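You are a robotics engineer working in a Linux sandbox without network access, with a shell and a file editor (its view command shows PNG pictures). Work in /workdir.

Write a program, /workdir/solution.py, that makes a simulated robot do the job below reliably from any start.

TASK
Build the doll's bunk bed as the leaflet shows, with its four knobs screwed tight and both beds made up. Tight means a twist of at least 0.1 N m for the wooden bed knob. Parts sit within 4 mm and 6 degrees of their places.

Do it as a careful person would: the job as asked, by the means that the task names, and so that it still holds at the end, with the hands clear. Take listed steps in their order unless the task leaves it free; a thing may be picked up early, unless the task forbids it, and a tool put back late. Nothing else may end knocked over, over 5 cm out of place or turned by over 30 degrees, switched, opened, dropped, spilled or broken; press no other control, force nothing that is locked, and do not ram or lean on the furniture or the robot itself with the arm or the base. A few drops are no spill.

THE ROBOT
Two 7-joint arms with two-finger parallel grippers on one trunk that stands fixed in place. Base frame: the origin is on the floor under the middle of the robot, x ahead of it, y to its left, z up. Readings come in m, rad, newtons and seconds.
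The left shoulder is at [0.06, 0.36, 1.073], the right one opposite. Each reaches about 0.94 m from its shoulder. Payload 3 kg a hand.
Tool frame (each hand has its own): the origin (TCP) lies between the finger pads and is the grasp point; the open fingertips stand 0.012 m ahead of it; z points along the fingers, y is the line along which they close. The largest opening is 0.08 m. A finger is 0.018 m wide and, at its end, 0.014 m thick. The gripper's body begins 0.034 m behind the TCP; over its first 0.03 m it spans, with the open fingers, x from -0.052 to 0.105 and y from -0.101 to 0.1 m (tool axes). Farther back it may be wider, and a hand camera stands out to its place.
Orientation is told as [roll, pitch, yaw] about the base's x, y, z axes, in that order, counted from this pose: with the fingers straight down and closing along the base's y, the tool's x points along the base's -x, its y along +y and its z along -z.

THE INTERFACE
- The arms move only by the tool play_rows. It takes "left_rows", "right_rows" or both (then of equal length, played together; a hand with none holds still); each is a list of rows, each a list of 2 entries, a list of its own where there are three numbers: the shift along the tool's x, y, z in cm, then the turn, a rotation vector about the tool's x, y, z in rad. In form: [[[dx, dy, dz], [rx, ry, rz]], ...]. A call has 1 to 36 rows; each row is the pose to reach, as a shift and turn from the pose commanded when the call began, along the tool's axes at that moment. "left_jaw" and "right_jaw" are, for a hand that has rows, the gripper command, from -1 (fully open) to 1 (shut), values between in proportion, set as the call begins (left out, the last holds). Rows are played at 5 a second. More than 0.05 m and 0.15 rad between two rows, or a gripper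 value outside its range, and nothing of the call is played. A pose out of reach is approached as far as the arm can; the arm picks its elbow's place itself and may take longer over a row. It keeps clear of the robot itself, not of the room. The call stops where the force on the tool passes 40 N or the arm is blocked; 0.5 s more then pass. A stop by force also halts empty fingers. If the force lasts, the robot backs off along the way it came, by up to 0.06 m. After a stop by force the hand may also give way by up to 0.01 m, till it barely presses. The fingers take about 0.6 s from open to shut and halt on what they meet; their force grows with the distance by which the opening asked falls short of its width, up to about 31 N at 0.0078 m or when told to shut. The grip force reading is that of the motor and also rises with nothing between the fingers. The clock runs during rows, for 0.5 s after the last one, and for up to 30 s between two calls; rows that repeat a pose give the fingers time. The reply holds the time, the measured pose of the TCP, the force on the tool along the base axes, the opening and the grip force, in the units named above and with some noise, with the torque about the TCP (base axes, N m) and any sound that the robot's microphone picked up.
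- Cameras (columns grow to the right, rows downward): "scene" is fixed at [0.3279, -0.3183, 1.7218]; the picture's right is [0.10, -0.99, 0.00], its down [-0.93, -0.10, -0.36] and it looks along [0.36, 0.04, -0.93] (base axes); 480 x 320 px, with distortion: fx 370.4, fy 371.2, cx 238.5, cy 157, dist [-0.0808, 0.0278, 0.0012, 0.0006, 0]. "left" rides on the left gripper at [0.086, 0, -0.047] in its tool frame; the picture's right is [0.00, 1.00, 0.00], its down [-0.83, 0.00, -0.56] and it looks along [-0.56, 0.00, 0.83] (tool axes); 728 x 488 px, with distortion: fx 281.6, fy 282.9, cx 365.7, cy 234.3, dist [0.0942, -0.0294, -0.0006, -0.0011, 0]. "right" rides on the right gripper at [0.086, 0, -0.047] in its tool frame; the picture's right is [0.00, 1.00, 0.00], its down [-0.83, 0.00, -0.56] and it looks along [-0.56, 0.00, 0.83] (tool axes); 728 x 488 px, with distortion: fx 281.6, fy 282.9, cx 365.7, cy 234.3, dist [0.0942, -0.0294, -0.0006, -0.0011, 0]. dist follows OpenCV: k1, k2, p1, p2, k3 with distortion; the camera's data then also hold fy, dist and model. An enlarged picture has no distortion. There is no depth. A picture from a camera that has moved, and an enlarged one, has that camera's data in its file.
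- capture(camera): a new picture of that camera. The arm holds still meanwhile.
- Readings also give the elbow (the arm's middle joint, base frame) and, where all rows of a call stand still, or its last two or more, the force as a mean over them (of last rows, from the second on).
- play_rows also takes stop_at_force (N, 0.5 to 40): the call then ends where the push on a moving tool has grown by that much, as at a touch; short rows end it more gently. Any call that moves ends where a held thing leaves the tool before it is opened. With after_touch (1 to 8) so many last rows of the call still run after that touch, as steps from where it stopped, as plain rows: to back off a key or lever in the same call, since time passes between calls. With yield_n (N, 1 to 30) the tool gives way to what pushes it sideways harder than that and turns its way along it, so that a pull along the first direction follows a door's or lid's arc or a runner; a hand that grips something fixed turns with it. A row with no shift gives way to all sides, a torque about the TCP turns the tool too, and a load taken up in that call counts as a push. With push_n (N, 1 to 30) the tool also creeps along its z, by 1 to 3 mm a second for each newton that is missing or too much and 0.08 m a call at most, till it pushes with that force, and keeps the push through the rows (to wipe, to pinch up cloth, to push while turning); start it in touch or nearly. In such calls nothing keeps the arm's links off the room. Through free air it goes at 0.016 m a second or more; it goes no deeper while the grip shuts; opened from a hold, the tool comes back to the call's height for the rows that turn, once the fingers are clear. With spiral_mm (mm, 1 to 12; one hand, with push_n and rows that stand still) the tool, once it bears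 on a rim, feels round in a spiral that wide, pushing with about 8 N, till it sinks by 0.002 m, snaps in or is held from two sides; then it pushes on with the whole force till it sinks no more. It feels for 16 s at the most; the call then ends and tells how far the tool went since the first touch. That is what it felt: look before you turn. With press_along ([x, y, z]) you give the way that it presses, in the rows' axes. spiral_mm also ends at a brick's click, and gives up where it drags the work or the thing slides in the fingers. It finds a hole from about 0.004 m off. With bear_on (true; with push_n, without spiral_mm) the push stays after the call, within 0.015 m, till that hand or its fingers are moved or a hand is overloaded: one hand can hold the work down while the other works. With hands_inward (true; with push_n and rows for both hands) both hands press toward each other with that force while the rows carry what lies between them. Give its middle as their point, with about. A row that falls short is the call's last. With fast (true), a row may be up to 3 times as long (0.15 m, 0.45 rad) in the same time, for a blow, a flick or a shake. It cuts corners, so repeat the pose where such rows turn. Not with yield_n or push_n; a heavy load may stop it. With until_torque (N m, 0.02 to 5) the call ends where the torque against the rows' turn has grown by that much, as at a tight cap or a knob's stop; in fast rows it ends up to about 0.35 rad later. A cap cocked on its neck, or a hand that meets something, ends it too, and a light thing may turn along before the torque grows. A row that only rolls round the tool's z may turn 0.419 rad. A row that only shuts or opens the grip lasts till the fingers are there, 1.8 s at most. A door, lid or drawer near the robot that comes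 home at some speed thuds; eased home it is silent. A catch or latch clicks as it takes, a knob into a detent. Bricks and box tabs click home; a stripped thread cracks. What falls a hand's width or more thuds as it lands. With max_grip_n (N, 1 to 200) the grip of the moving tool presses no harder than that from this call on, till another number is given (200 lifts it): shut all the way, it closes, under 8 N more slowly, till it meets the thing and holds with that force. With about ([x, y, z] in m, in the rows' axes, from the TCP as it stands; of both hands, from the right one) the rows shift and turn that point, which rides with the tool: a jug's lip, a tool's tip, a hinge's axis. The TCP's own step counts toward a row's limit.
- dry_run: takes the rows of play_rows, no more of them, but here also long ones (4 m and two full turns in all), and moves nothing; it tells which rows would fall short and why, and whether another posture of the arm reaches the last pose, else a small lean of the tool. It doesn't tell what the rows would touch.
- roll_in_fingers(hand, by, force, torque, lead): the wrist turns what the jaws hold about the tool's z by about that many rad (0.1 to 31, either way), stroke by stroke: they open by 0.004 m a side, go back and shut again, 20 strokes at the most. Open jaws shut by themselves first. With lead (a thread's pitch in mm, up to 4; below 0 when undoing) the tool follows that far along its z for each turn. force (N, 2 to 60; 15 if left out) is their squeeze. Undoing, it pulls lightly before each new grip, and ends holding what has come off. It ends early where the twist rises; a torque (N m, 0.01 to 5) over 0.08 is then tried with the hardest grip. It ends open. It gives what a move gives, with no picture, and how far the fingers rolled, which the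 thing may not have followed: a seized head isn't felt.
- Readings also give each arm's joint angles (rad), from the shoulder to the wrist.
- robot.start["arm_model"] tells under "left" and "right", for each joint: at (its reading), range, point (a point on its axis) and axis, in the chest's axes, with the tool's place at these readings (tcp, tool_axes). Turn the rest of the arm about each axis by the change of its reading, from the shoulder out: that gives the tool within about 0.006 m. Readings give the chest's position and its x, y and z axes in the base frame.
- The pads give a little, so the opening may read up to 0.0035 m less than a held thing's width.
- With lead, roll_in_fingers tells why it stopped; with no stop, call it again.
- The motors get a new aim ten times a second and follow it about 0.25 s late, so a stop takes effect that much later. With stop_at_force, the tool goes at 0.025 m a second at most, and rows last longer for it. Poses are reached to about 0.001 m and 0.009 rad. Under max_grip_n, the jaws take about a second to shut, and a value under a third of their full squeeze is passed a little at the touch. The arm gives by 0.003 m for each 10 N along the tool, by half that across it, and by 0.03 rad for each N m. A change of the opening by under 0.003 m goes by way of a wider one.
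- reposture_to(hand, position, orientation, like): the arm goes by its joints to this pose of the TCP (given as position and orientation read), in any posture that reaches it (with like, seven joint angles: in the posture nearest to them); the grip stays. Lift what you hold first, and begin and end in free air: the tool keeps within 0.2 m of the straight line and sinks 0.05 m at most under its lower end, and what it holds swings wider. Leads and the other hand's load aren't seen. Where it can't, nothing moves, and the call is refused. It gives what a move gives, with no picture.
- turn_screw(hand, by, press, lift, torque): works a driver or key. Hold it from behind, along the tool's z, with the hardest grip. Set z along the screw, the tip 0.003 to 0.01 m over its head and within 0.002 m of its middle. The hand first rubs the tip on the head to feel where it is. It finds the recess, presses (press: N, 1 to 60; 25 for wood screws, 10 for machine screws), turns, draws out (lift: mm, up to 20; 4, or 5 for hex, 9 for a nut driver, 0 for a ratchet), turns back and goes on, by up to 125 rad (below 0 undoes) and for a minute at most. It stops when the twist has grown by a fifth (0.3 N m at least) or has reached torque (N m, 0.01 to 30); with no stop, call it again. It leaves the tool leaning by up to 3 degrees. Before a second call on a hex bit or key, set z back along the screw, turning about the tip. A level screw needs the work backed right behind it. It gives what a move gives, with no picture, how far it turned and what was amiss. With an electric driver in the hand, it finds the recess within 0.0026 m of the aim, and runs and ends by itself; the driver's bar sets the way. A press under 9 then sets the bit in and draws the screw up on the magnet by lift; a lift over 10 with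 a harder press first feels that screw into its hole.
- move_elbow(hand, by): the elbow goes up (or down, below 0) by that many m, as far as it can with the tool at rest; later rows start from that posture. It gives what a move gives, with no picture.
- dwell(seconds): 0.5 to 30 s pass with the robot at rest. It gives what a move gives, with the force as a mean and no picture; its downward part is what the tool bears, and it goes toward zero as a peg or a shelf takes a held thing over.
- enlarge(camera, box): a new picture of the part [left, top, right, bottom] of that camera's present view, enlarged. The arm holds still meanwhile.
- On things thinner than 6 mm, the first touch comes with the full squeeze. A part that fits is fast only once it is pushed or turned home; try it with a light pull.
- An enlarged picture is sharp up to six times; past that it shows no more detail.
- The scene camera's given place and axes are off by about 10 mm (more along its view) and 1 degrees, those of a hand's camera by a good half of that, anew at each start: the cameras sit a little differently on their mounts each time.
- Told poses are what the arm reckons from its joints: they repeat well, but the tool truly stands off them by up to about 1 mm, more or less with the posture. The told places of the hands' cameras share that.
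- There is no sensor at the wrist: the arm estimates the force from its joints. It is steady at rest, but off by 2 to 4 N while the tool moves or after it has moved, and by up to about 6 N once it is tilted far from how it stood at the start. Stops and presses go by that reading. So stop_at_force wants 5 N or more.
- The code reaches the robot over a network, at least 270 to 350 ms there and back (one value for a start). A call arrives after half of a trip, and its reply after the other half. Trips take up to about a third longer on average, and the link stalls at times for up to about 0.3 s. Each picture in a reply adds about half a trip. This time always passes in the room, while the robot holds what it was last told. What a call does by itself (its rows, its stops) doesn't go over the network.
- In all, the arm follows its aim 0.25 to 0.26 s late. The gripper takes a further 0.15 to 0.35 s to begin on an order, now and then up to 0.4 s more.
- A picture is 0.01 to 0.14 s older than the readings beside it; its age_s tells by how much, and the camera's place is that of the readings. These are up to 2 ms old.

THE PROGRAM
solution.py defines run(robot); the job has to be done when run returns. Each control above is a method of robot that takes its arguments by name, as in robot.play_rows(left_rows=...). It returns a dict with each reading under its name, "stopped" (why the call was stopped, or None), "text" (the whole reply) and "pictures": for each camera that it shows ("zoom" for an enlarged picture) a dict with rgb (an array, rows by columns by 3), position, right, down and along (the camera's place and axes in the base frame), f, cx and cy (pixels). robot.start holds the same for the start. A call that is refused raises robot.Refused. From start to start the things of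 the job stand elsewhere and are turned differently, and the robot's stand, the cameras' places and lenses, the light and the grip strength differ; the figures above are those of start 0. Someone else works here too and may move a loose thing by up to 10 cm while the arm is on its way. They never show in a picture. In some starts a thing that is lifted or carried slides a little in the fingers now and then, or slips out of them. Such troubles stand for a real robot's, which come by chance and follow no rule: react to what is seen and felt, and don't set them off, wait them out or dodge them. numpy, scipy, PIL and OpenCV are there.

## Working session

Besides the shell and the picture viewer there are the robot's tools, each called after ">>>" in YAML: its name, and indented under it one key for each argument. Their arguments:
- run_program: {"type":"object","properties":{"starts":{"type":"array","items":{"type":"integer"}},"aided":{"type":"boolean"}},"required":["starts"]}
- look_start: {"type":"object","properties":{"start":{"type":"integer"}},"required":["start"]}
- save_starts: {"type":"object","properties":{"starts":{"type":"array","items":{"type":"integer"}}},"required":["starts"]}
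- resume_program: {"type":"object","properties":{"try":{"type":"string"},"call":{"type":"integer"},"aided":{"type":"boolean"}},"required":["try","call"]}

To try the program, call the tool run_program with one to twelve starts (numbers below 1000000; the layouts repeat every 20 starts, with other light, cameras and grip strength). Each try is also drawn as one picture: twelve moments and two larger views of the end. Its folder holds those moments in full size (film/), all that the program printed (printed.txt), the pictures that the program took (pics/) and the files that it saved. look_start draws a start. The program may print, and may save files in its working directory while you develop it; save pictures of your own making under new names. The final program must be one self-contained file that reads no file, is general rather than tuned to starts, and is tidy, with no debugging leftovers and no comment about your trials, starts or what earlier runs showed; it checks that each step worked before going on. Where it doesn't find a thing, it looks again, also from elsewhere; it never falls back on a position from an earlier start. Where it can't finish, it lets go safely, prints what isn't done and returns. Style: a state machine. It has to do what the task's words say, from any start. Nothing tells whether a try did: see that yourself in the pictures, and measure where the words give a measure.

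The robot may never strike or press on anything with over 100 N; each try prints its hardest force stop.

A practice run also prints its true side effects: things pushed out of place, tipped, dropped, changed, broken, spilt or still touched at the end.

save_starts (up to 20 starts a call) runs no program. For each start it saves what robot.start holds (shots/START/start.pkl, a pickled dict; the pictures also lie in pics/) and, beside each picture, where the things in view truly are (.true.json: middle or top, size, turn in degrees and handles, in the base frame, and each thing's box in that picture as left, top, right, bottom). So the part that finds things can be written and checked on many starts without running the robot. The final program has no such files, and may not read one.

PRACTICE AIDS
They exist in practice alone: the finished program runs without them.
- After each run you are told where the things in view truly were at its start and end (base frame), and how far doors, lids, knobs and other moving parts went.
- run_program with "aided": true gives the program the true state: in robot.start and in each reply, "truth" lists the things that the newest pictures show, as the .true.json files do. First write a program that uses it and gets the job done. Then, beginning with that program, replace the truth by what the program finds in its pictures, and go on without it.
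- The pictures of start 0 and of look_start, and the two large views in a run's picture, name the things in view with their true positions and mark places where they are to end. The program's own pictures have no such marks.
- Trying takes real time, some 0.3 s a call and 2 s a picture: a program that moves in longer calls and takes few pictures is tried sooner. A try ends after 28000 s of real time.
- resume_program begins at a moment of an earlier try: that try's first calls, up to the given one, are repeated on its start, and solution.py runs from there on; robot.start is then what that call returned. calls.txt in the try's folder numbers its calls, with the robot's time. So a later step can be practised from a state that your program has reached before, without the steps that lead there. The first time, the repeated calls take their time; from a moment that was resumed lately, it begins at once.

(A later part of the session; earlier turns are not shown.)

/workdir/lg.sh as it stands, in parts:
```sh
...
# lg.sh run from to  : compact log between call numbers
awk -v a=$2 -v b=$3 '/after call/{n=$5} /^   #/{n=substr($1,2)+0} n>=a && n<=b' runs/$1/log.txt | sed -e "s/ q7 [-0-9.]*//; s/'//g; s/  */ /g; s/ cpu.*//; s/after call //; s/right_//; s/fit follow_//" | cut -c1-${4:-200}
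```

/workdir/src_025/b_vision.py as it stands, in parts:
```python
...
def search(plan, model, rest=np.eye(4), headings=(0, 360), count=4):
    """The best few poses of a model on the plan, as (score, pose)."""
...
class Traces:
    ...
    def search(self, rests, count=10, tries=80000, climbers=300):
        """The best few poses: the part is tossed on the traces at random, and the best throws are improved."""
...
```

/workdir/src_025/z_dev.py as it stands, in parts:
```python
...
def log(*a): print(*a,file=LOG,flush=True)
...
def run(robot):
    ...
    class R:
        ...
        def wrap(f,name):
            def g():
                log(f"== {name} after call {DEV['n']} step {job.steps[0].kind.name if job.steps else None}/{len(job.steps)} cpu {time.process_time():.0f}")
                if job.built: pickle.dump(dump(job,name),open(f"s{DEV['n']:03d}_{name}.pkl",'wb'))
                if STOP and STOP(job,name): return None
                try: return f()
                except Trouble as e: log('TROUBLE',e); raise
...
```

```bash
cd /workdir; for s in 64 65 66 67 68 69 70 71 72 73 74 75; do echo "-- $s"; grep -A5 "OFFSET" runs/025_start$s/log.txt | sed -e "s/ q7 [-0-9.]*//; s/'//g; s/  */ /g; s/ cpu.*//; s/after call //; s/right_//" | grep -v "^== \(recover\)" | cut -c1-330 | head -5; done; grep -h UNTWIST runs/025_*/log.txt | head -3; grep -c leant runs/025_*/log.txt | tr '\n' ' '
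```

```text
-- 64
OFFSET [242.8 2.7]
 #230 t=552.9 r 7 {stop_at_force: 6} [ 89.2 -10.2 153.8] wr 132 w 21.2 g 23.1 F [0.3, -0.6, 0.7] Tz -0.06 stopped in row 7 (right hand): the force on the tool changed by as much as was asked; the commanded pose now lies on the rows lin 
 #231 t=555.8 r 10 {push_n: 9} [ 89.8 -9.8 153.8] wr 132 w 21.2 g 23.4 F [-0.5, 0.2, 9.8] Tz -0.03 
 #232 t=572.8 r 10 {push_n: 9, spiral_mm: 2.5} [ 88.6 -9.8 153.4] wr 131 w 21.2 g 23.0 F [2.4, -0.2, 7.5] Tz 0.02 [the right tool went since the first touch: [-0.0007, 0.0009, -0.0003]]
TROUBLE the knob does not go in
-- 65
OFFSET [14.1 3.1]
 #258 t=629.5 r 7 {stop_at_force: 6} [ 92.1 73.9 153.3] wr 130 w 21.2 g 30.2 F [0.0, 0.1, 1.5] Tz 0.02 stopped in row 7 (right hand): the force on the tool changed by as much as was asked; the commanded pose now lies on the rows lin 
 #259 t=632.4 r 10 {push_n: 9} [ 92.4 74. 153.2] wr 130 w 21.2 g 29.9 F [0.8, 0.8, 7.8] Tz -0.11 
 #260 t=649.4 r 10 {push_n: 9, spiral_mm: 2.5} [ 91.3 74.2 152.9] wr 128 w 21.2 g 30.0 F [0.4, -0.5, 8.0] Tz -0.08 [the right tool went since the first touch: [-0.0007, 0.001, -0.0001]]
TROUBLE the knob does not go in
-- 66
OFFSET [233.7 2.4]
 #219 t=528.3 r 6 {stop_at_force: 6} [ 90.4 -18.2 153.9] wr 132 w 21.3 g 30.1 F [-1.0, -1.4, 1.1] Tz 0.14 stopped in row 6 (right hand): the force on the tool changed by as much as was asked; the commanded pose now lies on the rows lin 
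 #220 t=531.2 r 10 {push_n: 9} [ 90.6 -17.3 153.7] wr 132 w 21.3 g 30.3 F [-1.7, -0.8, 8.9] Tz 0.14 
 #221 t=548.3 r 10 {push_n: 9, spiral_mm: 2.5} [ 90. -18.3 153.5] wr 131 w 21.3 g 29.6 F [1.2, -0.5, 9.6] Tz 0.09 [the right tool went since the first touch: [-0.0013, -0.0001, 0.0]]
== run_down 221 step knob/6
-- 67
OFFSET [57.4 2.7]
 #239 t=575.6 r 7 {stop_at_force: 6} [ 92.2 -9.2 154.1] wr 132 w 21.1 g 35.9 F [-0.1, 1.6, 0.7] Tz 0.07 stopped in row 7 (right hand): the force on the tool changed by as much as was asked; the commanded pose now lies on the rows lin 
 #240 t=578.6 r 10 {push_n: 9} [ 92.9 -9.2 153.8] wr 132 w 21.1 g 35.9 F [-0.1, 1.4, 9.2] Tz 0.09 
 #241 t=595.6 r 10 {push_n: 9, spiral_mm: 2.5} [ 92.8 -10.3 153.9] wr 131 w 21.1 g 36.2 F [0.9, 1.7, 6.0] Tz 0.04 [the right tool went since the first touch: [-0.0009, -0.0006, 0.0]]
TROUBLE the knob does not go in
-- 68
OFFSET [152.3 2.5]
 #244 t=603.2 r 6 {stop_at_force: 6} [ 90.8 67.5 153.7] wr 138 w 21.3 g 32.0 F [0.3, 1.1, -0.1] Tz 0.02 stopped in row 6 (right hand): the force on the tool changed by as much as was asked; the commanded pose now lies on the rows lin 
 #245 t=606.0 r 10 {push_n: 9} [ 91.4 68.3 153.5] wr 138 w 21.3 g 32.6 F [-0.3, 0.1, 8.8] Tz -0.02 
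 #246 t=623.1 r 10 {push_n: 9, spiral_mm: 2.5} [ 90.5 68.7 153.4] wr 138 w 21.3 g 31.6 F [-0.5, 0.5, 7.7] Tz -0.12 [the right tool went since the first touch: [-0.0002, 0.0008, 0.0]]
TROUBLE the knob does not go in
-- 69
OFFSET [180.6 3.2]
 #236 t=576.7 r 6 {stop_at_force: 6} [ 86.6 70.1 153.2] wr 138 w 21.3 g 21.2 F [0.9, -0.3, 1.2] Tz -0.06 stopped in row 6 (right hand): the force on the tool changed by as much as was asked; the commanded pose now lies on the rows lin 
 #237 t=579.6 r 10 {push_n: 9} [ 87.3 70.6 152.9] wr 138 w 21.3 g 20.9 F [0.8, -0.7, 8.8] Tz -0.01 
 #238 t=596.6 r 10 {push_n: 9, spiral_mm: 2.5} [ 86.9 69.4 152.5] wr 137 w 21.3 g 21.2 F [0.6, -1.0, 7.9] Tz -0.12 [the right tool went since the first touch: [-0.0011, -0.0006, -0.0003]]
== run_down 238 step knob/5
-- 70
OFFSET [352.7 2.7]
 #165 t=369.2 r 7 {stop_at_force: 6} [-85.1 -2.9 153.5] wr 139 w 20.7 g 22.9 F [0.3, -0.2, 0.9] Tz 0.05 stopped in row 7 (right hand): the force on the tool changed by as much as was asked; the commanded pose now lies on the rows lin 
 #166 t=372.1 r 10 {push_n: 9} [-84.9 -2.7 153.1] wr 139 w 20.7 g 23.0 F [0.7, 0.1, 8.5] Tz 0.06 
 #167 t=389.1 r 10 {push_n: 9, spiral_mm: 4} [-84.7 -1.6 152. ] wr 140 w 20.5 g 22.8 F [0.2, 0.7, 7.2] Tz 0.0 [the right tool went since the first touch: [0.0006, 0.0005, -0.0011]]
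== run_down 167 step knob/8
-- 71
OFFSET [256.8 3.2]
 #216 t=505.8 r 6 {stop_at_force: 6} [ 90.4 -11. 152.8] wr 133 w 21.1 g 29.2 F [0.0, -0.7, 1.4] Tz 0.06 stopped in row 6 (right hand): the force on the tool changed by as much as was asked; the commanded pose now lies on the rows lin 
 #217 t=508.6 r 10 {push_n: 9} [ 90.6 -10.8 152.6] wr 133 w 21.1 g 29.5 F [-0.6, 0.6, 8.0] Tz 0.05 
 #218 t=525.7 r 10 {push_n: 9, spiral_mm: 2.5} [ 90.5 -12.3 152.7] wr 132 w 21.1 g 28.7 F [2.7, 0.3, 7.9] Tz -0.02 [the right tool went since the first touch: [-0.0012, -0.0008, 0.0]]
TROUBLE the knob does not go in
-- 72
OFFSET [163.3 2.7]
 #194 t=427.5 r 7 {stop_at_force: 6} [-88. 70.1 153.1] wr 136 w 20.7 g 25.6 F [-1.1, 0.2, -0.3] Tz 0.05 stopped in row 7 (right hand): the force on the tool changed by as much as was asked; the commanded pose now lies on the rows lin 
== run_down 194 step knob/7
 #195 t=430.7 r 12 {} [-88.3 69.4 152.2] wr -136 w 20.6 g 26.5 F [0.4, 0.0, 2.0] Tz 0.06 
 #196 t=435.2 r 16 {jaw: 0.2} [-88.9 69.5 150.9] wr 136 w 31.5 g 0.1 F [0.2, -0.8, 0.7] Tz 0.03 
-- 73
OFFSET [263.5 2.8]
 #165 t=346.8 r 7 {stop_at_force: 6} [-85.2 -8.1 153.3] wr 140 w 21.3 g 26.0 F [-0.6, -1.0, 2.0] Tz 0.08 stopped in row 7 (right hand): the force on the tool changed by as much as was asked; the commanded pose now lies on the rows lin 
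 #166 t=349.6 r 10 {push_n: 9} [-85.3 -7.5 153.1] wr 139 w 21.3 g 26.1 F [-1.8, -1.1, 9.1] Tz 0.17 
 #167 t=366.6 r 10 {push_n: 9, spiral_mm: 4} [-85.1 -6.9 153.1] wr 139 w 21.3 g 26.1 F [-1.3, -0.8, 9.5] Tz 0.12 [the right tool went since the first touch: [0.0008, 0.0002, -0.0001]]
TROUBLE the knob does not go in
-- 74
OFFSET [22.7 3. ]
 #168 t=370.0 r 7 {stop_at_force: 6} [-87.8 -4. 154.9] wr 139 w 21.1 g 35.3 F [-0.5, -0.4, 1.5] Tz 0.01 stopped in row 7 (right hand): the force on the tool changed by as much as was asked; the commanded pose now lies on the rows lin 
 #169 t=372.9 r 10 {push_n: 9} [-87. -2. 154.8] wr 140 w 21.1 g 35.7 F [-1.5, -1.1, 9.2] Tz -0.06 
 #170 t=390.0 r 10 {push_n: 9, spiral_mm: 4} [-85.7 -2.5 154.9] wr 140 w 21.1 g 35.9 F [-0.3, 0.1, 8.2] Tz 0.03 [the right tool went since the first touch: [0.0007, -0.0011, 0.0]]
TROUBLE the knob does not go in
-- 75
OFFSET [88. 3.2]
 #217 t=508.4 r 7 {stop_at_force: 6} [ 86.3 -8.3 154.3] wr 132 w 21.1 g 30.9 F [-0.5, 0.1, 1.9] Tz 0.08 stopped in row 7 (right hand): the force on the tool changed by as much as was asked; the commanded pose now lies on the rows lin 
 #218 t=511.3 r 10 {push_n: 9} [ 87.1 -7.5 154.2] wr 132 w 21.1 g 31.1 F [-0.4, -0.8, 8.6] Tz -0.07 
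 #219 t=528.3 r 10 {push_n: 9, spiral_mm: 2.5} [ 86.5 -7.2 154. ] wr 131 w 21.1 g 31.4 F [-0.5, 0.8, 9.9] Tz 0.02 [the right tool went since the first touch: [-0.0001, 0.0006, -0.0001]]
TROUBLE the knob does not go in
UNTWIST [-0.904, -0.932, 0.489, 2.681, 0.396, 1.351, -0.686] [-0.347, -0.817, 0.037, 2.7, 0.028, 1.26, -0.33]
UNTWIST [-0.833, -0.906, 0.431, 2.688, 0.349, 1.33, -0.639] [-0.347, -0.82, 0.035, 2.702, 0.03, 1.262, -0.328]
UNTWIST [-0.812, -0.911, 0.419, 2.695, 0.342, 1.321, -0.625] [-0.342, -0.833, 0.035, 2.712, 0.03, 1.251, -0.323]
runs/025_start64/log.txt:0 runs/025_start65/log.txt:0 runs/025_start66/log.txt:0 runs/025_start67/log.txt:0 runs/025_start68/log.txt:0 runs/025_start69/log.txt:0 runs/025_start70/log.txt:0 runs/025_start71/log.txt:0 runs/025_start72/log.txt:0 runs/025_start73/log.txt:0 runs/025_start74/log.txt:0 runs/025_start75/log.txt:0 
```

```bash
cd /workdir && cat > dev/ks3.py <<'E'
import re,glob,sys,numpy as np,collections
def vec(s): return np.array([float(x) for x in s.split()])
pos=lambda x: vec(re.search(r'\} \[(.*?)\]',x).group(1))
C=collections.Counter(); R=[]
for f in sorted(f for p in sys.argv[1:] for f in glob.glob(f'runs/{p}_*/log.txt')):
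    L=open(f).read().split('\n')
    for i,l in enumerate(L):
        if l.startswith('== seat'):
            name=re.search(r'step (.*?)/',l).group(1); j=i+1
            while not L[j].startswith('==') and j<len(L)-1: j+=1
            calls=[x for x in L[i:j] if x.startswith('   #')]; tr=any('TROUBLE' in x for x in L[i:j])
            if not calls or pos(calls[0])[2]<25: continue
            C[name,'spiral' if any('spiral' in x for x in calls) else 'press' if any('push_n' in x for x in calls) else 'direct','FAIL' if tr else 'ok']+=1
            if name=='knob' and f[5:8]>='025':
                k=i
                while not L[k].startswith('== grasp'): k-=1
                g=[x for x in L[k:i] if 'max_grip_n' in x][0]
                sl=sum(vec(re.search(r'slid \[(.*?)\]',x).group(1)) for x in L[k:i] if 'slid' in x)
                nxt=[x for x in L[j:j+3] if x.startswith('   #')][:1] if 'run_down' in L[j] else []
                R.append((f[5:16],calls[0].split()[0],[round(float(pos(c)[2]-pos(g)[2]-sl[2]),1) for c in calls],'stroke',[round(float(pos(c)[2]-pos(g)[2]-sl[2]),1) for c in nxt],'slid',round(sl[2],1),'FAIL'*tr))
for k in sorted(C): print(k,C[k])
for r in sorted(R,key=lambda r:-r[2][0]): print(*r)
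E
python dev/ks3.py 019 020 022 023 025 | head -80
```

```text
('blue pillow', 'direct', 'ok') 50
('guard rail', 'direct', 'ok') 15
('guard rail', 'press', 'ok') 6
('guard rail', 'spiral', 'ok') 6
('knob', 'direct', 'ok') 169
('knob', 'press', 'ok') 4
('knob', 'spiral', 'FAIL') 9
('knob', 'spiral', 'ok') 4
('ladder', 'direct', 'ok') 19
('ladder', 'press', 'ok') 9
('ladder', 'spiral', 'FAIL') 7
('ladder', 'spiral', 'ok') 4
('mattress', 'direct', 'FAIL') 3
('mattress', 'direct', 'ok') 82
('post', 'direct', 'ok') 197
('post', 'press', 'ok') 14
('post', 'spiral', 'FAIL') 5
('post', 'spiral', 'ok') 13
('purple pillow', 'direct', 'FAIL') 2
('purple pillow', 'direct', 'ok') 33
('upper frame', 'direct', 'ok') 50
025_start65 #258 [139.5, 139.4, 139.1] stroke [] slid -1.0 FAIL
025_start68 #244 [139.2, 139.0, 138.9] stroke [] slid -0.8 FAIL
025_start64 #230 [139.1, 139.1, 138.7] stroke [] slid -0.5 FAIL
025_start70 #165 [139.0, 138.6, 137.5] stroke [132.5] slid -0.1 
025_start67 #239 [138.8, 138.5, 138.6] stroke [] slid -0.2 FAIL
025_start75 #217 [138.8, 138.7, 138.5] stroke [] slid -0.3 FAIL
025_start73 #165 [138.7, 138.5, 138.5] stroke [] slid -0.5 FAIL
025_start74 #168 [138.7, 138.6, 138.7] stroke [] slid 0.0 FAIL
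025_start67 #214 [138.6, 137.3] stroke [136.3] slid -0.4 
025_start72 #169 [138.6, 136.8] stroke [135.3] slid -0.6 
025_start65 #170 [138.5, 138.2, 138.1] stroke [] slid 3.7 FAIL
025_start69 #236 [138.4, 138.1, 137.7] stroke [134.3] slid -0.1 
025_start71 #216 [138.4, 138.2, 138.3] stroke [] slid 0.0 FAIL
025_start66 #219 [138.2, 138.0, 137.8] stroke [135.8] slid 0.5 
025_start74 #256 [137.7] stroke [136.8] slid -0.7 
025_start67 #276 [137.6] stroke [136.8] slid -0.6 
025_start73 #204 [137.6, 137.6, 135.9] stroke [135.3] slid -0.8 
025_start65 #272 [137.5] stroke [136.8] slid -1.1 
025_start68 #195 [137.5, 137.2] stroke [135.8] slid -0.4 
025_start74 #207 [137.5, 137.4] stroke [136.3] slid -0.6 
025_start72 #194 [137.4] stroke [136.5] slid -0.4 
025_start68 #171 [137.3] stroke [136.2] slid -0.5 
025_start71 #192 [137.3] stroke [136.7] slid -0.3 
025_start73 #254 [137.3] stroke [136.3] slid -0.7 
025_start66 #245 [137.2] stroke [136.4] slid -0.5 
025_start69 #188 [137.2] stroke [135.8] slid 0.4 
025_start70 #227 [137.2] stroke [136.3] slid -0.2 
025_start75 #230 [137.2] stroke [136.0] slid -0.3 
025_start64 #182 [137.1] stroke [136.1] slid -0.7 
025_start65 #209 [137.1] stroke [136.3] slid -0.4 
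025_start65 #233 [137.1] stroke [136.3] slid -0.3 
025_start75 #193 [137.1] stroke [136.4] slid -0.4 
025_start67 #190 [137.0] stroke [136.3] slid -0.2 
025_start68 #220 [137.0] stroke [136.1] slid -0.4 
025_start68 #257 [137.0] stroke [136.3] slid -0.4 
025_start71 #168 [137.0] stroke [136.3] slid -0.2 
025_start64 #243 [136.9] stroke [136.2] slid -0.4 
025_start74 #183 [136.9] stroke [136.2] slid -0.1 
025_start71 #229 [136.8] stroke [135.8] slid -0.1 
025_start75 #169 [136.8] stroke [135.9] slid -0.3 
025_start64 #206 [136.7] stroke [135.7] slid -0.2 
025_start72 #218 [136.7] stroke [135.5] slid 0.1 
025_start66 #195 [136.6] stroke [136.0] slid 0.1 
025_start67 #252 [136.6] stroke [135.9] slid 0.0 
025_start69 #164 [136.6] stroke [135.5] slid 0.1 
025_start71 #253 [136.6] stroke [136.0] slid -0.2 
025_start74 #232 [136.6] stroke [135.8] slid 0.2 
025_start75 #254 [136.6] stroke [135.7] slid -0.1 
025_start64 #267 [136.5] stroke [136.0] slid -0.4 
025_start73 #180 [136.5] stroke [135.6] slid -0.3 
025_start70 #203 [136.4] stroke [135.9] slid 0.2 
025_start65 #185 [136.3] stroke [135.6] slid 3.7 
025_start66 #171 [136.3] stroke [135.8] slid 0.1 
025_start69 #212 [136.3] stroke [135.4] slid -0.1 
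025_start72 #242 [136.3] stroke [135.3] slid 0.2 
025_start73 #230 [136.3] stroke [135.5] slid 0.2 
025_start70 #251 [136.0] stroke [135.6] slid 0.8 
```

```bash
cd /workdir; wc -l src/*; cat build.sh; cat src/d_job.py
```

```text
  336 src/a_models.py
  517 src/b_vision.py
  341 src/c_arms.py
  649 src/d_job.py
  124 src/z_dev.py
 1967 total
#!/bin/bash
# ./build.sh final | ./build.sh dev 'extra python'
cd /workdir
cat src/[a-y]_*.py > solution.py
if [ "$1" = dev ]; then cat src/z_dev.py >> solution.py; echo "$2" >> solution.py; fi
python -c "import solution"


# ---------------------------------------------------------------- the job

STROKE_SINK = THREAD_PITCH * STROKE / 360
FREE_STROKES = 6
KNOB_OPENING = 32
KNOB_SEAT, KNOB_RUN_DOWN = 16, 2.5
LIGHT_SQUEEZE, FIRM_SQUEEZE = 8, 28
BACK_TURN = 80
POST_PLAY = 5.5
TIGHT = 0.13
MOST_TRIES = 9
# how a part may sit in the fingers: as taken, slid down, or slid and turned; each as first guesses and a freedom
SLIDES = [([(0, 0, 0)], (1, 0.6, 1, 0.3, 1, 0.5)),
          ([(0, z, 0) for z in (-4, 3, 7, 12)], (1, 0.6, 4, 0.3, 1, 0.5)),
          ([(x, z, a) for x in (-5, 0, 5) for z in (0, 7) for a in (-8, 8)], (4, 0.6, 4, 0.3, 6, 0.5))]


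class Job:
    """The state machine: each state is a method that does one thing and returns the next state."""

    def __init__(self, robot):
        readings = dict(robot.start)
        self.left, self.right = Arm(robot, "left", readings), Arm(robot, "right", readings)
        self.first_pictures = list(robot.start["pictures"].values())
        self.board = None
        self.holders, self.loose, self.built = [], [], []
        self.steps = list(LEAFLET)
        self.placed, self.slack_knobs = [], []      # both as (part, step)
        self.part = None        # the part of the present step
        self.move = None        # the plan for it
        self.grip = None        # its pose in the tool frame while it is held
        self.tries = 0

    def run(self):
        state = self.find_board
        while state:
            try:
                state = state()
            except Trouble as trouble:
                print(f"{state.__name__}: {trouble}")
                self.tries += 1
                state = None if state == self.give_up else self.recover if self.tries < MOST_TRIES else self.give_up

    # -- what is known

    @property
    def standing(self):
        """Everything on the board."""
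        return self.holders + self.built + self.loose

    @property
    def scene(self):
        return [self.board, *self.standing]

    @property
    def step(self):
        return self.steps[0]

    def base(self, kind):
        return next(thing for thing in [self.board, *self.built] if thing.kind is kind)

    @property
    def goal(self):
        return self.base(self.step.base).pose @ self.step.place

    def candidates(self):
        """The loose parts that would do for the next step, the nearest to the bed first."""
        kind = next(step.kind for step in self.steps if step.base is not BOARD)
        return sorted((part for part in self.loose if part.kind is kind),
                      key=lambda part: difference(part.pose, self.built[0].pose)[0])

    # -- moving about

    def travel(self, arm, goal, gap=15, opening=None):
        """Goes up, across and down to the goal, or to as near above it as leaves a gap to everything."""
        points = hand_points(max(arm.opening, opening or 0))
        if self.grip is not None and arm is self.right:
            points = np.vstack([points, place(self.grip, self.part.model.points)])
        relief, start = Relief(self.board, self.standing), arm.pose
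        end = raised(goal, max(0, gap - arm.clearance(relief, goal, points, wide=True)))
        height = max(pose[2, 3] + 15 - arm.clearance(relief, pose, points, wide=True)
                     for pose in [start, *arm.path(start, end, 15)])
        arm.move(*(raised(pose, max(0, height - pose[2, 3])) for pose in (start, end)), end, opening=opening)

    def rise(self, arm, gap=25):
        self.travel(arm, arm.pose, gap)

    def park(self, arm):
        home = tool_pose(arm.shoulder + (290, 90 * arm.outward, 30), 0)
        if difference(arm.pose, home)[0] > 10:
            arm.move(raised(arm.pose, max(0, home[2, 3] - 40 - arm.pose[2, 3])), home)
        if arm.twisted:
            arm.untwist()

    def viewpoint(self, target, distance, yaw, slope):
        """A pose for looking at a point, drawn in as far as the arm needs it; the yaw counts from the board's length."""
        arm = self.right
        pose = looking_at(target, distance, heading(self.board.pose[:3, 0]) + yaw, slope)
        nearer = (shift(*(pull * unit(arm.shoulder - pose[:3, 3]))) @ pose for pull in range(0, 150, 10))
        return next((near for near in nearer if arm.reaches(near) and arm.reaches(raised(near, 40))), pose)

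    def look_from(self, target, distance, yaw, slope):
        """A picture of a point of the board."""
        self.travel(self.right, self.viewpoint(place(self.board.pose, target), distance, yaw, slope))
        return self.look()

    def look(self):
        view = self.right.look()
        if self.grip is not None:
            view.screens.append(Thing(self.part.model, self.right.pose @ self.grip))
        return view

    def overview(self):
        if self.right.twisted:
            self.park(self.right)
        places = sorted((-230, 0, 190), key=lambda x: np.linalg.norm(place(self.board.pose, (x, 0, 0))
                                                                     - self.right.pose[:3, 3]))
        return [self.look_from((x, 40, 0), 390, 90, 72) for x in sorted(places, reverse=bool(places[0] > 0))]

    def bed_views(self):
        corners = np.vstack([thing.corners for thing in self.built])
        middle = place(inverse(self.board.pose), (corners.min(0) + corners.max(0)) / 2)
        return [self.right.zoom(self.look_from(middle, 300, yaw, 56), corners) for yaw in (45, 130)]

    def views_around(self, part, enlarged=False):
        """Pictures of a part's place from as far to either side as the arm can go, and from between."""
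        arm, middle = self.right, place(part.pose, part.model.middle)
        poses = list(filter(arm.reaches, (self.viewpoint(middle, 240, yaw, 64) for yaw in range(-30, 211, 15))))
        views = []
        for pose in poses[::max(1, (len(poses) - 1) // 2)][:3]:
            self.travel(arm, pose)
            views.append(arm.zoom(self.look(), part.corners) if enlarged else self.look())
        return views

    # -- keeping track of things

    def follow_bed(self, views, frame, about):
        """Fits one frame of the bed, the posts and the knobs, most exactly near a point; the rest moves with them."""
        self.move_bed(shift(z=self.board.pose[2, 3] - self.built[0].pose[2, 3]))
        rigid = [frame] + [thing for thing in self.built if thing.kind in (POST, KNOB)]
        before = [thing.pose for thing in rigid]
        support, change = 0, np.eye(4)
        for reach in (3, 9):
            if support < 0.75:
                better = fit(views, self.scene, rigid, (reach + 1, reach + 1, 0.4, 0, 0, 2), reach, shift(*about))
                if better > support + 0.05:
                    support, change = better, frame.pose @ inverse(before[0])
                for thing, pose in zip(rigid, before):
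                    thing.pose = pose
        if support > 0.55:
            self.move_bed(change)
        return support

    def move_bed(self, change):
        for thing in self.built:
            thing.pose = change @ thing.pose

    def locate_bed(self, views):
        """Fits the bed where it was or else seeks it; returns whether it shows."""
        frame = self.built[0]
        in_place = self.follow_bed(views, frame, frame.pose[:3, 3])
        if in_place >= 0.75:
            return True
        rest = [thing for thing in self.scene if thing not in self.built]
        plan = Plan(views, self.board.pose, BOARD_HALF - 40)
        facing = heading((inverse(self.board.pose) @ frame.pose)[:3, 0])
        _, support, pose = best_match(views, rest, merged(self.built, frame.pose), plan,
                                      headings=(facing - 90, facing + 90))
        if support > max(in_place, 0.6):
            self.move_bed(pose @ inverse(frame.pose))
        return max(in_place, support) > 0.6

    def check_bed(self, views):
        if not self.locate_bed(views):
            raise Trouble("the bed is not to be seen")

    def follow_part(self, views, part):
        """Fits a loose part about where it was, whichever way round it is."""
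        with_holder = [part, part.holder] if part.holder else [part]
        support = fit(views, self.scene, with_holder, (5, 5, part.model.radius / 60, 0, 0, 5), reach=4)
        if part.kind.lookalike is not None:
            others = [thing for thing in self.scene if thing is not part]
            rivals = [Thing(part.model, pose) for pose in (part.pose, part.pose @ part.kind.lookalike)]
            same, turned_round = (fit(views, others, [rival], (1, 1, 0, 0, 0, 1), reach=1.5) for rival in rivals)
            if turned_round > same + 0.015:
                part.pose = rivals[1].pose
                support = fit(views, self.scene, with_holder, (3, 3, 0, 0, 0, 3))
        return support

    def find_in_holder(self, views, kind, plan):
        """The holder in which a part of this kind stands that is not yet known, or None."""
        holders = [holder for holder in self.holders if holder.model is kind.holder]
        for holder in holders:
            if not any(part.holder is holder for part in self.loose):
                part = Thing(kind.model, raised(holder.pose, kind.in_holder))
                if fit(views, self.scene, [part], (1, 1, 1, 1, 1, 2)) > 0.82:
                    return holder
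        if kind.holder and len(holders) < sum(step.kind is kind for step in LEAFLET):
            pair = merged([Thing(kind.holder, np.eye(4)), Thing(kind.model, shift(z=kind.in_holder))], np.eye(4))
            quality, _, pose = best_match(views, self.scene, pair, plan, headings=(0, 360 / len(kind.model.twins)))
            if quality > 0.36:
                self.holders.append(Thing(kind.holder, pose))
                return self.holders[-1]
        return None

    def find_part(self, views, kind):
        """Adds the best match for a part of this kind to the loose parts; returns whether there was one."""
        plan = Plan(views, self.board.pose, BOARD_HALF, self.standing)
        holder = self.find_in_holder(views, kind, plan)
        pose = raised(holder.pose, kind.in_holder) if holder else find_lying(views, self.scene, kind, plan)
        if pose is None:
            return False
        part = Thing(kind.model, pose, kind, holder)
        if kind is MATTRESS:
            flipped = Thing(kind.model, pose @ flip(2 * kind.model.middle[2]), kind)
            part = max(part, flipped, key=lambda side: patterning(views, self.scene, side))
        self.loose.append(part)
        self.follow_part(views, part)
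        return True

    def missing(self, kind):
        wanted = sum(step.kind is kind and step.base is not BOARD for step in self.steps)
        return wanted - sum(part.kind is kind for part in self.loose)

    def take_stock(self, views):
        """Checks each loose part and the bed in views of the whole board, and seeks those that are not in place."""
        self.locate_bed(views)
        for part in list(self.loose):
            if self.follow_part(views, part) < (0.55 if part.holder else 0.8):
                self.loose.remove(part)
        known = list(self.loose)
        for kind in (UPPER_FRAME, MATTRESS, BLUE_PILLOW, PURPLE_PILLOW, GUARD_RAIL, POST, LADDER, KNOB):
            for _ in range(self.missing(kind)):
                if not self.find_part(views, kind):
                    break
        self.check_bed(views)
        for knob in [part for part in self.loose if part.kind is KNOB and part not in known]:
            if self.part or knob.pose[2, 2] < 0.99:
                self.look_closely(knob)

    def look_closely(self, knob):
        """Finds a knob anew in enlarged pictures, as only they show which way up it lies."""
        views = self.views_around(knob, enlarged=True)
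        if views:
            self.loose.remove(knob)
            self.find_part(views, KNOB)

    def follow_held(self, views):
        """Fits the held part in the fingers; it counts as slid only where that fits clearly better."""
        tool = self.right.pose
        plumb = tool @ turn(y=np.degrees(np.arctan2(-tool[2, 0], -tool[2, 2])))
        for view in views:
            view.screens.pop()
        support, pose = -1, None
        for guesses, freedom in SLIDES if self.part.model.radius > 30 else SLIDES[:2]:
            if support > 0.93:
                break
            matches = []
            for x, z, angle in guesses:
                part = Thing(self.part.model, plumb @ shift(x, 0, z) @ turn(y=angle) @ inverse(plumb) @ tool @ self.grip)
                matches.append((fit(views, self.scene, [part], freedom, 3, plumb), part.pose))
            better, other = max(matches, key=lambda match: match[0])
            if better > support + 0.2 * (1 - support) + 0.04:
                support, pose = better, other
        for view in views:
            view.screens.append(Thing(self.part.model, pose))
        self.part.pose, self.grip = pose, inverse(tool) @ pose
        return support

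    def still_held(self):
        if not self.right.holds(self.move.width):
            raise Trouble(f"the {self.part.kind.name} slipped out of the fingers")

    # -- states: getting to know the board

    def find_board(self):
        self.park(self.left)
        views = [View(picture) for picture in self.first_pictures]
        for yaw in (None, -30, 30, 0):
            if yaw is not None:
                self.right.move(tool_pose(self.right.shoulder + (380, 100, 60), yaw, 10))
                views += [self.right.look(), View(self.right.call("capture", camera="scene")["pictures"]["scene"])]
            score, pose = search_board(views)
            if score > 0.6:
                self.board = Thing(BOARD.model, pose, BOARD)
                return self.calibrate_camera
        raise Trouble("the green board is not to be seen")

    def calibrate_camera(self):
        """Finds how the camera sits on the hand, from the lower frame as seen from several sides."""
        views = self.overview()
        for reach in (30, 10):
            fit(views, [], [self.board], (50, 50, 50, 0, 0, 10), reach)
        plan = Plan(views, self.board.pose, BOARD_HALF - 40)
        _, support, pose = best_match(views, [self.board], LOWER_FRAME.model, plan, headings=(-90, 90),
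                                      freedom=(20, 20, 5, 0, 0, 10))
        if support < 0.4:
            raise Trouble("the lower frame is not to be seen")
        frame = Thing(LOWER_FRAME.model, pose, LOWER_FRAME)
        middle = place(inverse(self.board.pose) @ pose, (0, 0, 30))
        close = [self.right.zoom(self.look_from(middle, 245, yaw, slope), frame.corners)
                 for yaw, slope in ((150, 60), (90, 75), (10, 56))]
        sightings = []
< truncated lines 319-349 >
...name} is to be seen")
        return self.choose

    # -- states: putting a part in its place

    def route(self, part, without=None):
        relief = Relief(self.board, [thing for thing in self.standing if thing not in (part, without)])
        return plan_route(self.right, relief, part.kind, part.pose, self.goal, upright=part.kind is KNOB)

    def choose(self):
        self.steps = [step for step in self.steps if step.base is not BOARD]
        if self.right.twisted:
            self.park(self.right)
        if self.slack_knobs and self.step.kind is not KNOB:
            return self.tighten_knobs
        if not self.steps:
            return self.inspect
        if not self.candidates():
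            return self.survey
        for part in self.candidates():
            route = self.route(part)
            if route:
                return self.begin(part, *route)
        return self.clear_way

    def clear_way(self):
        """Sets aside a loose part that leaves the fingers no room at the one that is needed."""
        for part, other in itertools.product(self.candidates(), self.loose):
            near = difference(part.pose, other.pose)[0] < part.model.radius + other.model.radius + 40
            if other is not part and near and not other.holder and self.route(part, without=other):
                relief = Relief(self.board, [thing for thing in self.standing if thing is not other])
                for aside in Relief(self.board, self.standing).set_downs(other.kind):
                    route = plan_set_down(self.right, relief, other.kind, other.pose, aside)
                    if route:
                        return self.begin(other, *route)
        raise Trouble(f"there is no way to take the {self.step.kind.name}")

    def begin(self, part, move, end):
        self.part, self.move = part, move
        if not np.allclose(end, self.goal):
            self.steps.insert(0, Step(part.kind, BOARD, inverse(self.board.pose) @ end))
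        return self.approach

    def approach(self):
        """Goes over the part and looks whether it is still there."""
        part, expected = self.part, self.part.pose
        self.travel(self.right, part.pose @ self.move.hold @ self.move.skew @ BACK_OFF, 28, self.move.opening)
        if self.follow_part([self.look()], part) < (0.55 if part.holder or self.tries else 0.8):
            raise Trouble(f"the {part.kind.name} is not where it was")
        distance, angle = difference(expected, part.pose)
        return self.grasp if distance < 6 and angle < 6 else self.choose

    def grasp(self):
        arm, part = self.right, self.part
        pick = part.pose @ self.move.hold @ self.move.skew
        behind = pick @ BACK_OFF
        arm.move(raised(behind, max(0, arm.pose[2, 3] - behind[2, 3] - 10)))
        if arm.feel_to(behind, pick) and difference(arm.pose, pick)[0] > 3:
            raise Trouble(f"the fingers met something over the {part.kind.name}")
        arm.set_fingers(0, max_grip_n=part.kind.squeeze)
        if abs(arm.opening - self.move.width + 0.7) > 2.5:
            self.let_go(self.move.opening)
            raise Trouble(f"the fingers missed the {part.kind.name}")
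        grip = self.move.skew @ inverse(arm.pose) @ part.pose
        self.grip = shift(y=-place(grip, self.move.point)[1]) @ grip
        self.loose.remove(part)
        part.holder = None
        arm.move(raised(arm.pose, 30), stride=10)
        return self.carry

    def let_go(self, opening):
        arm = self.right
        arm.set_fingers(opening)
        self.grip = None
        if lean(arm.pose) > 10:
            arm.move(arm.pose @ BACK_OFF, stride=4)

    def put_pose(self, height=0.0):
        """The tool's pose that has the held part at its goal, or some height above it."""
        return raised(self.goal @ self.move.twin @ inverse(self.grip), height)

    def carry(self):
        self.still_held()
        aside = self.step.stand_off * (-1 if self.move.point[1] > 0 else 1) * self.goal[:3, 1]
        self.travel(self.right, shift(*aside) @ self.put_pose(self.step.depth + 6), gap=8)
        return self.align

    def align(self):
        """Brings the part just over its place, by looking at both in the same picture."""
        arm, step = self.right, self.step
        for _ in range(4):
            self.still_held()
            views = [self.look()]
            self.follow_held(views)
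            if step.base is not BOARD:
                if self.follow_bed(views, self.base(step.base), self.goal[:3, 3]) < (0.55 if self.tries else 0.65):
                    raise Trouble("the bed is not where it was")
            over = self.put_pose(step.depth + 6)
            distance, angle = difference(arm.pose, over)
            if distance < 5 and angle < 3:
                return self.seat
            height = max(arm.pose[2, 3] - over[2, 3], 0)
            arm.move(raised(over, height), stride=15)
            if height > 2 and arm.feel_to(over):
                raise Trouble(f"the {self.part.kind.name} met something over its place")
            if step.stand_off:
                return self.seat
        raise Trouble(f"the {self.part.kind.name} does not come to rest over its place")

    def seat(self):
        arm, step = self.right, self.step
        room = arm.clearance(Relief(self.board, self.standing), self.put_pose(), hand_points(self.move.parting))
        short = np.clip(FINGER_GAP + 1 - room, 0, step.kind.fall)
        over, home = self.put_pose(step.depth + 3), self.put_pose(-3 if step.pegged and not short else short)
        arm.follow(arm.path(arm.aim, over, 2.0) + arm.path(over, home, 4.0), stop_at_force=6)
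        for feeling_round in ({}, {"spiral_mm": 4 if self.tries else 2.5}):
            if step.pegged and arm.pose[2, 3] > self.put_pose(short + 2.5)[2, 3]:
                arm.press(9, rows=10, **feeling_round)
        self.still_held()
        if arm.pose[2, 3] > self.put_pose(max(short + 2.5, 3, step.depth / 2))[2, 3]:
            raise Trouble(f"the {step.kind.name} does not go in")
        return self.run_down if step.kind is KNOB and step.base is not BOARD else self.release

    def run_down(self):
        """Screws the knob most of the way down, which takes too little twist to move the bed."""
        arm = self.right
        arm.roll(arm.attitude(arm.pose)[2] + STROKE / 2, STROKE_SINK + 0.5)
        for _ in range(FREE_STROKES - 1):
            arm.roll(-STROKE, wait=3, lift=self.goal[2, 3] + 15 - arm.pose[2, 3], opening=KNOB_OPENING)
            if arm.roll(STROKE, STROKE_SINK, wait=3, opening=0):
                break
            self.still_held()
        return self.release

    def release(self):
        part = self.part
        part.pose = self.goal @ self.move.twin
        (self.loose if self.step.base is BOARD else self.built).append(part)
        self.let_go(self.move.parting)
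        self.rise(self.right)
        if self.step.base is not BOARD:
            return self.check
        self.loose.remove(part)
        self.tries += 1
        return self.survey if self.tries < MOST_TRIES else self.give_up

    def sits_right(self, views, part, step):
        """Fits a part that was put in its place; a pegged one that is near enough counts as being there exactly."""
        goal = raised(self.base(step.base).pose @ step.place, -KNOB_RUN_DOWN * (part.kind is KNOB))
        part.pose = expected = min((goal @ twin for twin in part.model.twins),
                                   key=lambda pose: difference(pose, part.pose)[1])
        freedom, reach = ((1, 1, 2, 1, 1, 3), 3) if step.pegged else ((5, 5, 3, 3, 3, 5), 6)
        support = fit(views, self.scene, [part], freedom, reach)
        distance, angle = difference(expected, part.pose)
        if support < 0.55 or distance > (4.5 if part.kind is KNOB else 3) or angle > 4:
            return False
        if step.pegged:
            part.pose = expected
        return True

    def take_back(self, part):
        self.built.remove(part)
        self.loose.append(part)
        self.part = part
        raise Trouble(f"the {part.kind.name} does not sit right")

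    def check(self):
        """Looks whether the part sits as it should, and if it seems not to, again from farther off."""
        part, step = self.part, self.step
        views = [self.look()]
        if self.follow_bed(views, self.base(step.base), part.pose[:3, 3]) < 0.55 or not self.sits_right(views, part, step):
            views = self.bed_views()
            self.check_bed(views)
            if not self.sits_right(views, part, step):
                self.take_back(part)
        if part.kind is KNOB:
            self.slack_knobs.append((part, step))
        self.placed.append((part, self.steps.pop(0)))
        self.tries = 0
        return self.choose

    def inspect(self):
        """Looks at the finished bed from two sides; what is out of place on the top bunk is done again."""
        views = self.bed_views()
        self.check_bed(views)
        for part, step in self.placed[::-1]:
            if step.base is UPPER_FRAME and part.kind is not KNOB and not self.sits_right(views, part, step):
                self.placed.remove((part, step))
                self.steps.append(step)
                self.take_back(part)
        return self.finish

    # -- states: tightening

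    def hold_bed(self, arm, end):
        """Presses on the rail at the head end (-1) or the foot end (1), leaning away from the other hand."""
        frame = self.base(UPPER_FRAME)
        self.travel(self.right, self.right.upright(place(frame.pose, (130, 0, 70)), 90))
        if self.follow_bed([self.look()], frame, frame.pose[:3, 3]) < 0.6:
            raise Trouble("the bed is not where it was")
        touch = frame.pose @ tool_pose((84.7 * end, 0, 29.6), 90 + 90 * end, -32)
        self.travel(arm, touch, 10, opening=0)
        if not arm.feel_to(raised(touch, -6), force=6) or difference(arm.pose, touch)[0] > 5:
            raise Trouble(f"the {arm.side} hand does not feel the bed")
        arm.press(10, rows=6, bear_on=True)

    def take_knob(self, arm, point, wrist, squeeze):
        """Lets go of a knob, turns the wrist back and grips it anew."""
        arm.roll(arm.attitude(arm.pose)[2] - wrist, wait=3, lift=2, opening=KNOB_OPENING)
        arm.move(arm.upright(point, wrist))
        arm.set_fingers(0, max_grip_n=squeeze)
        if abs(arm.opening - 21.3) > 2.5:
            raise Trouble("the fingers missed a knob")

    def tighten(self, arm, knob, step):
        """Screws a knob down till the lightly shut fingers slip, and then tight.

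        On its way down it drags its post round as far as the socket lets it. So it is backed off once, which drags
        the post the other way; the post is set square, and pressed down while the knob is tightened.
        """
        frame = self.base(UPPER_FRAME)
        over_seat = *step.place[:2, 3], KNOB_SEAT + 17.5
        self.travel(arm, arm.upright(place(frame.pose, over_seat), STROKE / 2), 10, KNOB_OPENING + 6)
        if arm is self.right:
            self.follow_bed([self.look()], frame, place(frame.pose, over_seat))
        point = place(frame.pose, over_seat)
        grip = arm.upright(point, STROKE / 2)
        arm.move(raised(grip, arm.pose[2, 3] - grip[2, 3] - 4))
        if arm.feel_to(grip) and difference(arm.pose, grip)[0] > 3:
            raise Trouble("the fingers met something over a knob")
        for strokes in (4, 2, 2):
            for _ in range(strokes):
                self.take_knob(arm, point, STROKE / 2, LIGHT_SQUEEZE)
                arm.roll(STROKE, STROKE_SINK)
            self.take_knob(arm, point, 30, FIRM_SQUEEZE)
            arm.roll(-BACK_TURN, -0.9, stride=8)
            arm.roll(POST_PLAY, stride=2.1)
            arm.play([(0, 0, 5.3, 0, 0, 0)])
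            arm.roll(BACK_TURN + 30, stride=8)
            self.take_knob(arm, point, 0, FIRM_SQUEEZE)
            if arm.test_twist(TIGHT, FIRM_SQUEEZE):
                knob.pose = frame.pose @ shift(*step.place[:2, 3], KNOB_SEAT)
                return
        raise Trouble("a knob does not get tight")

    def tighten_knobs(self):
        """One hand keeps the bed from turning while the other tightens the two knobs at the far end."""
        for worker, helper, end in ((self.right, self.left, 1), (self.left, self.right, -1)):
            knobs = [(knob, step) for knob, step in self.slack_knobs if step.place[0, 3] * end > 0]
            if not knobs:
                continue
            try:
                self.hold_bed(helper, -end)
                for knob, step in knobs:
                    self.tighten(worker, knob, step)
                    self.slack_knobs.remove((knob, step))
            finally:
                worker.set_fingers(KNOB_OPENING)
                self.rise(worker)
                self.rise(helper)
        self.park(self.left)
        self.tries = 0
        return self.choose

    # -- states: trouble, and the end

    def recover(self):
        arm = self.right
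        if not self.built:
            return self.find_board
        if self.grip is not None and arm.holds(self.move.width):
            self.rise(arm)
            self.check_bed(self.overview())
            return self.carry
        if self.grip is not None:
            below = Relief(self.board, self.standing).gap(arm.pose @ self.grip, self.part.model.points)
            self.part.pose, self.grip = raised(arm.pose @ self.grip, -max(below, 0)), None
        arm.set_fingers(min(arm.opening + 8, 80))
        self.rise(arm)
        self.park(self.left)
        return self.survey

    def put_down(self):
        """Lowers the held part on to a free place, or if the arm gets to none, on to what is under it."""
        arm = self.right
        corners = place(arm.pose @ self.grip, self.part.model.corners)
        foot = *corners.mean(0)[:2], corners[:, 2].min()
        for spot in Relief(self.board, self.standing).free_places(5):
            down = shift(*(spot[:3, 3] - foot)) @ arm.pose
            if arm.reaches(down) and arm.reaches(raised(down, 100)):
                with suppress(Trouble):
                    self.travel(arm, down)
                break
        height = place(arm.pose @ self.grip, self.part.model.corners)[:, 2].min() - self.board.pose[2, 3]
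        arm.feel_to(raised(arm.pose, -height), force=6)
        self.let_go(self.move.opening)

    def give_up(self):
        print("Not done:", ", ".join([step.kind.name for step in self.steps if step.base is not BOARD]
                                     + ["tightening a knob"] * len(self.slack_knobs) or ["the last check"]))
        if self.grip is not None and self.right.holds(self.move.width):
            with suppress(Trouble):
                self.put_down()
        for arm in (self.left, self.right):
            with suppress(Trouble):
                self.park(arm)

    def finish(self):
        self.park(self.right)
        print("The bunk bed is built.")


def run(robot):
    Job(robot).run()
```

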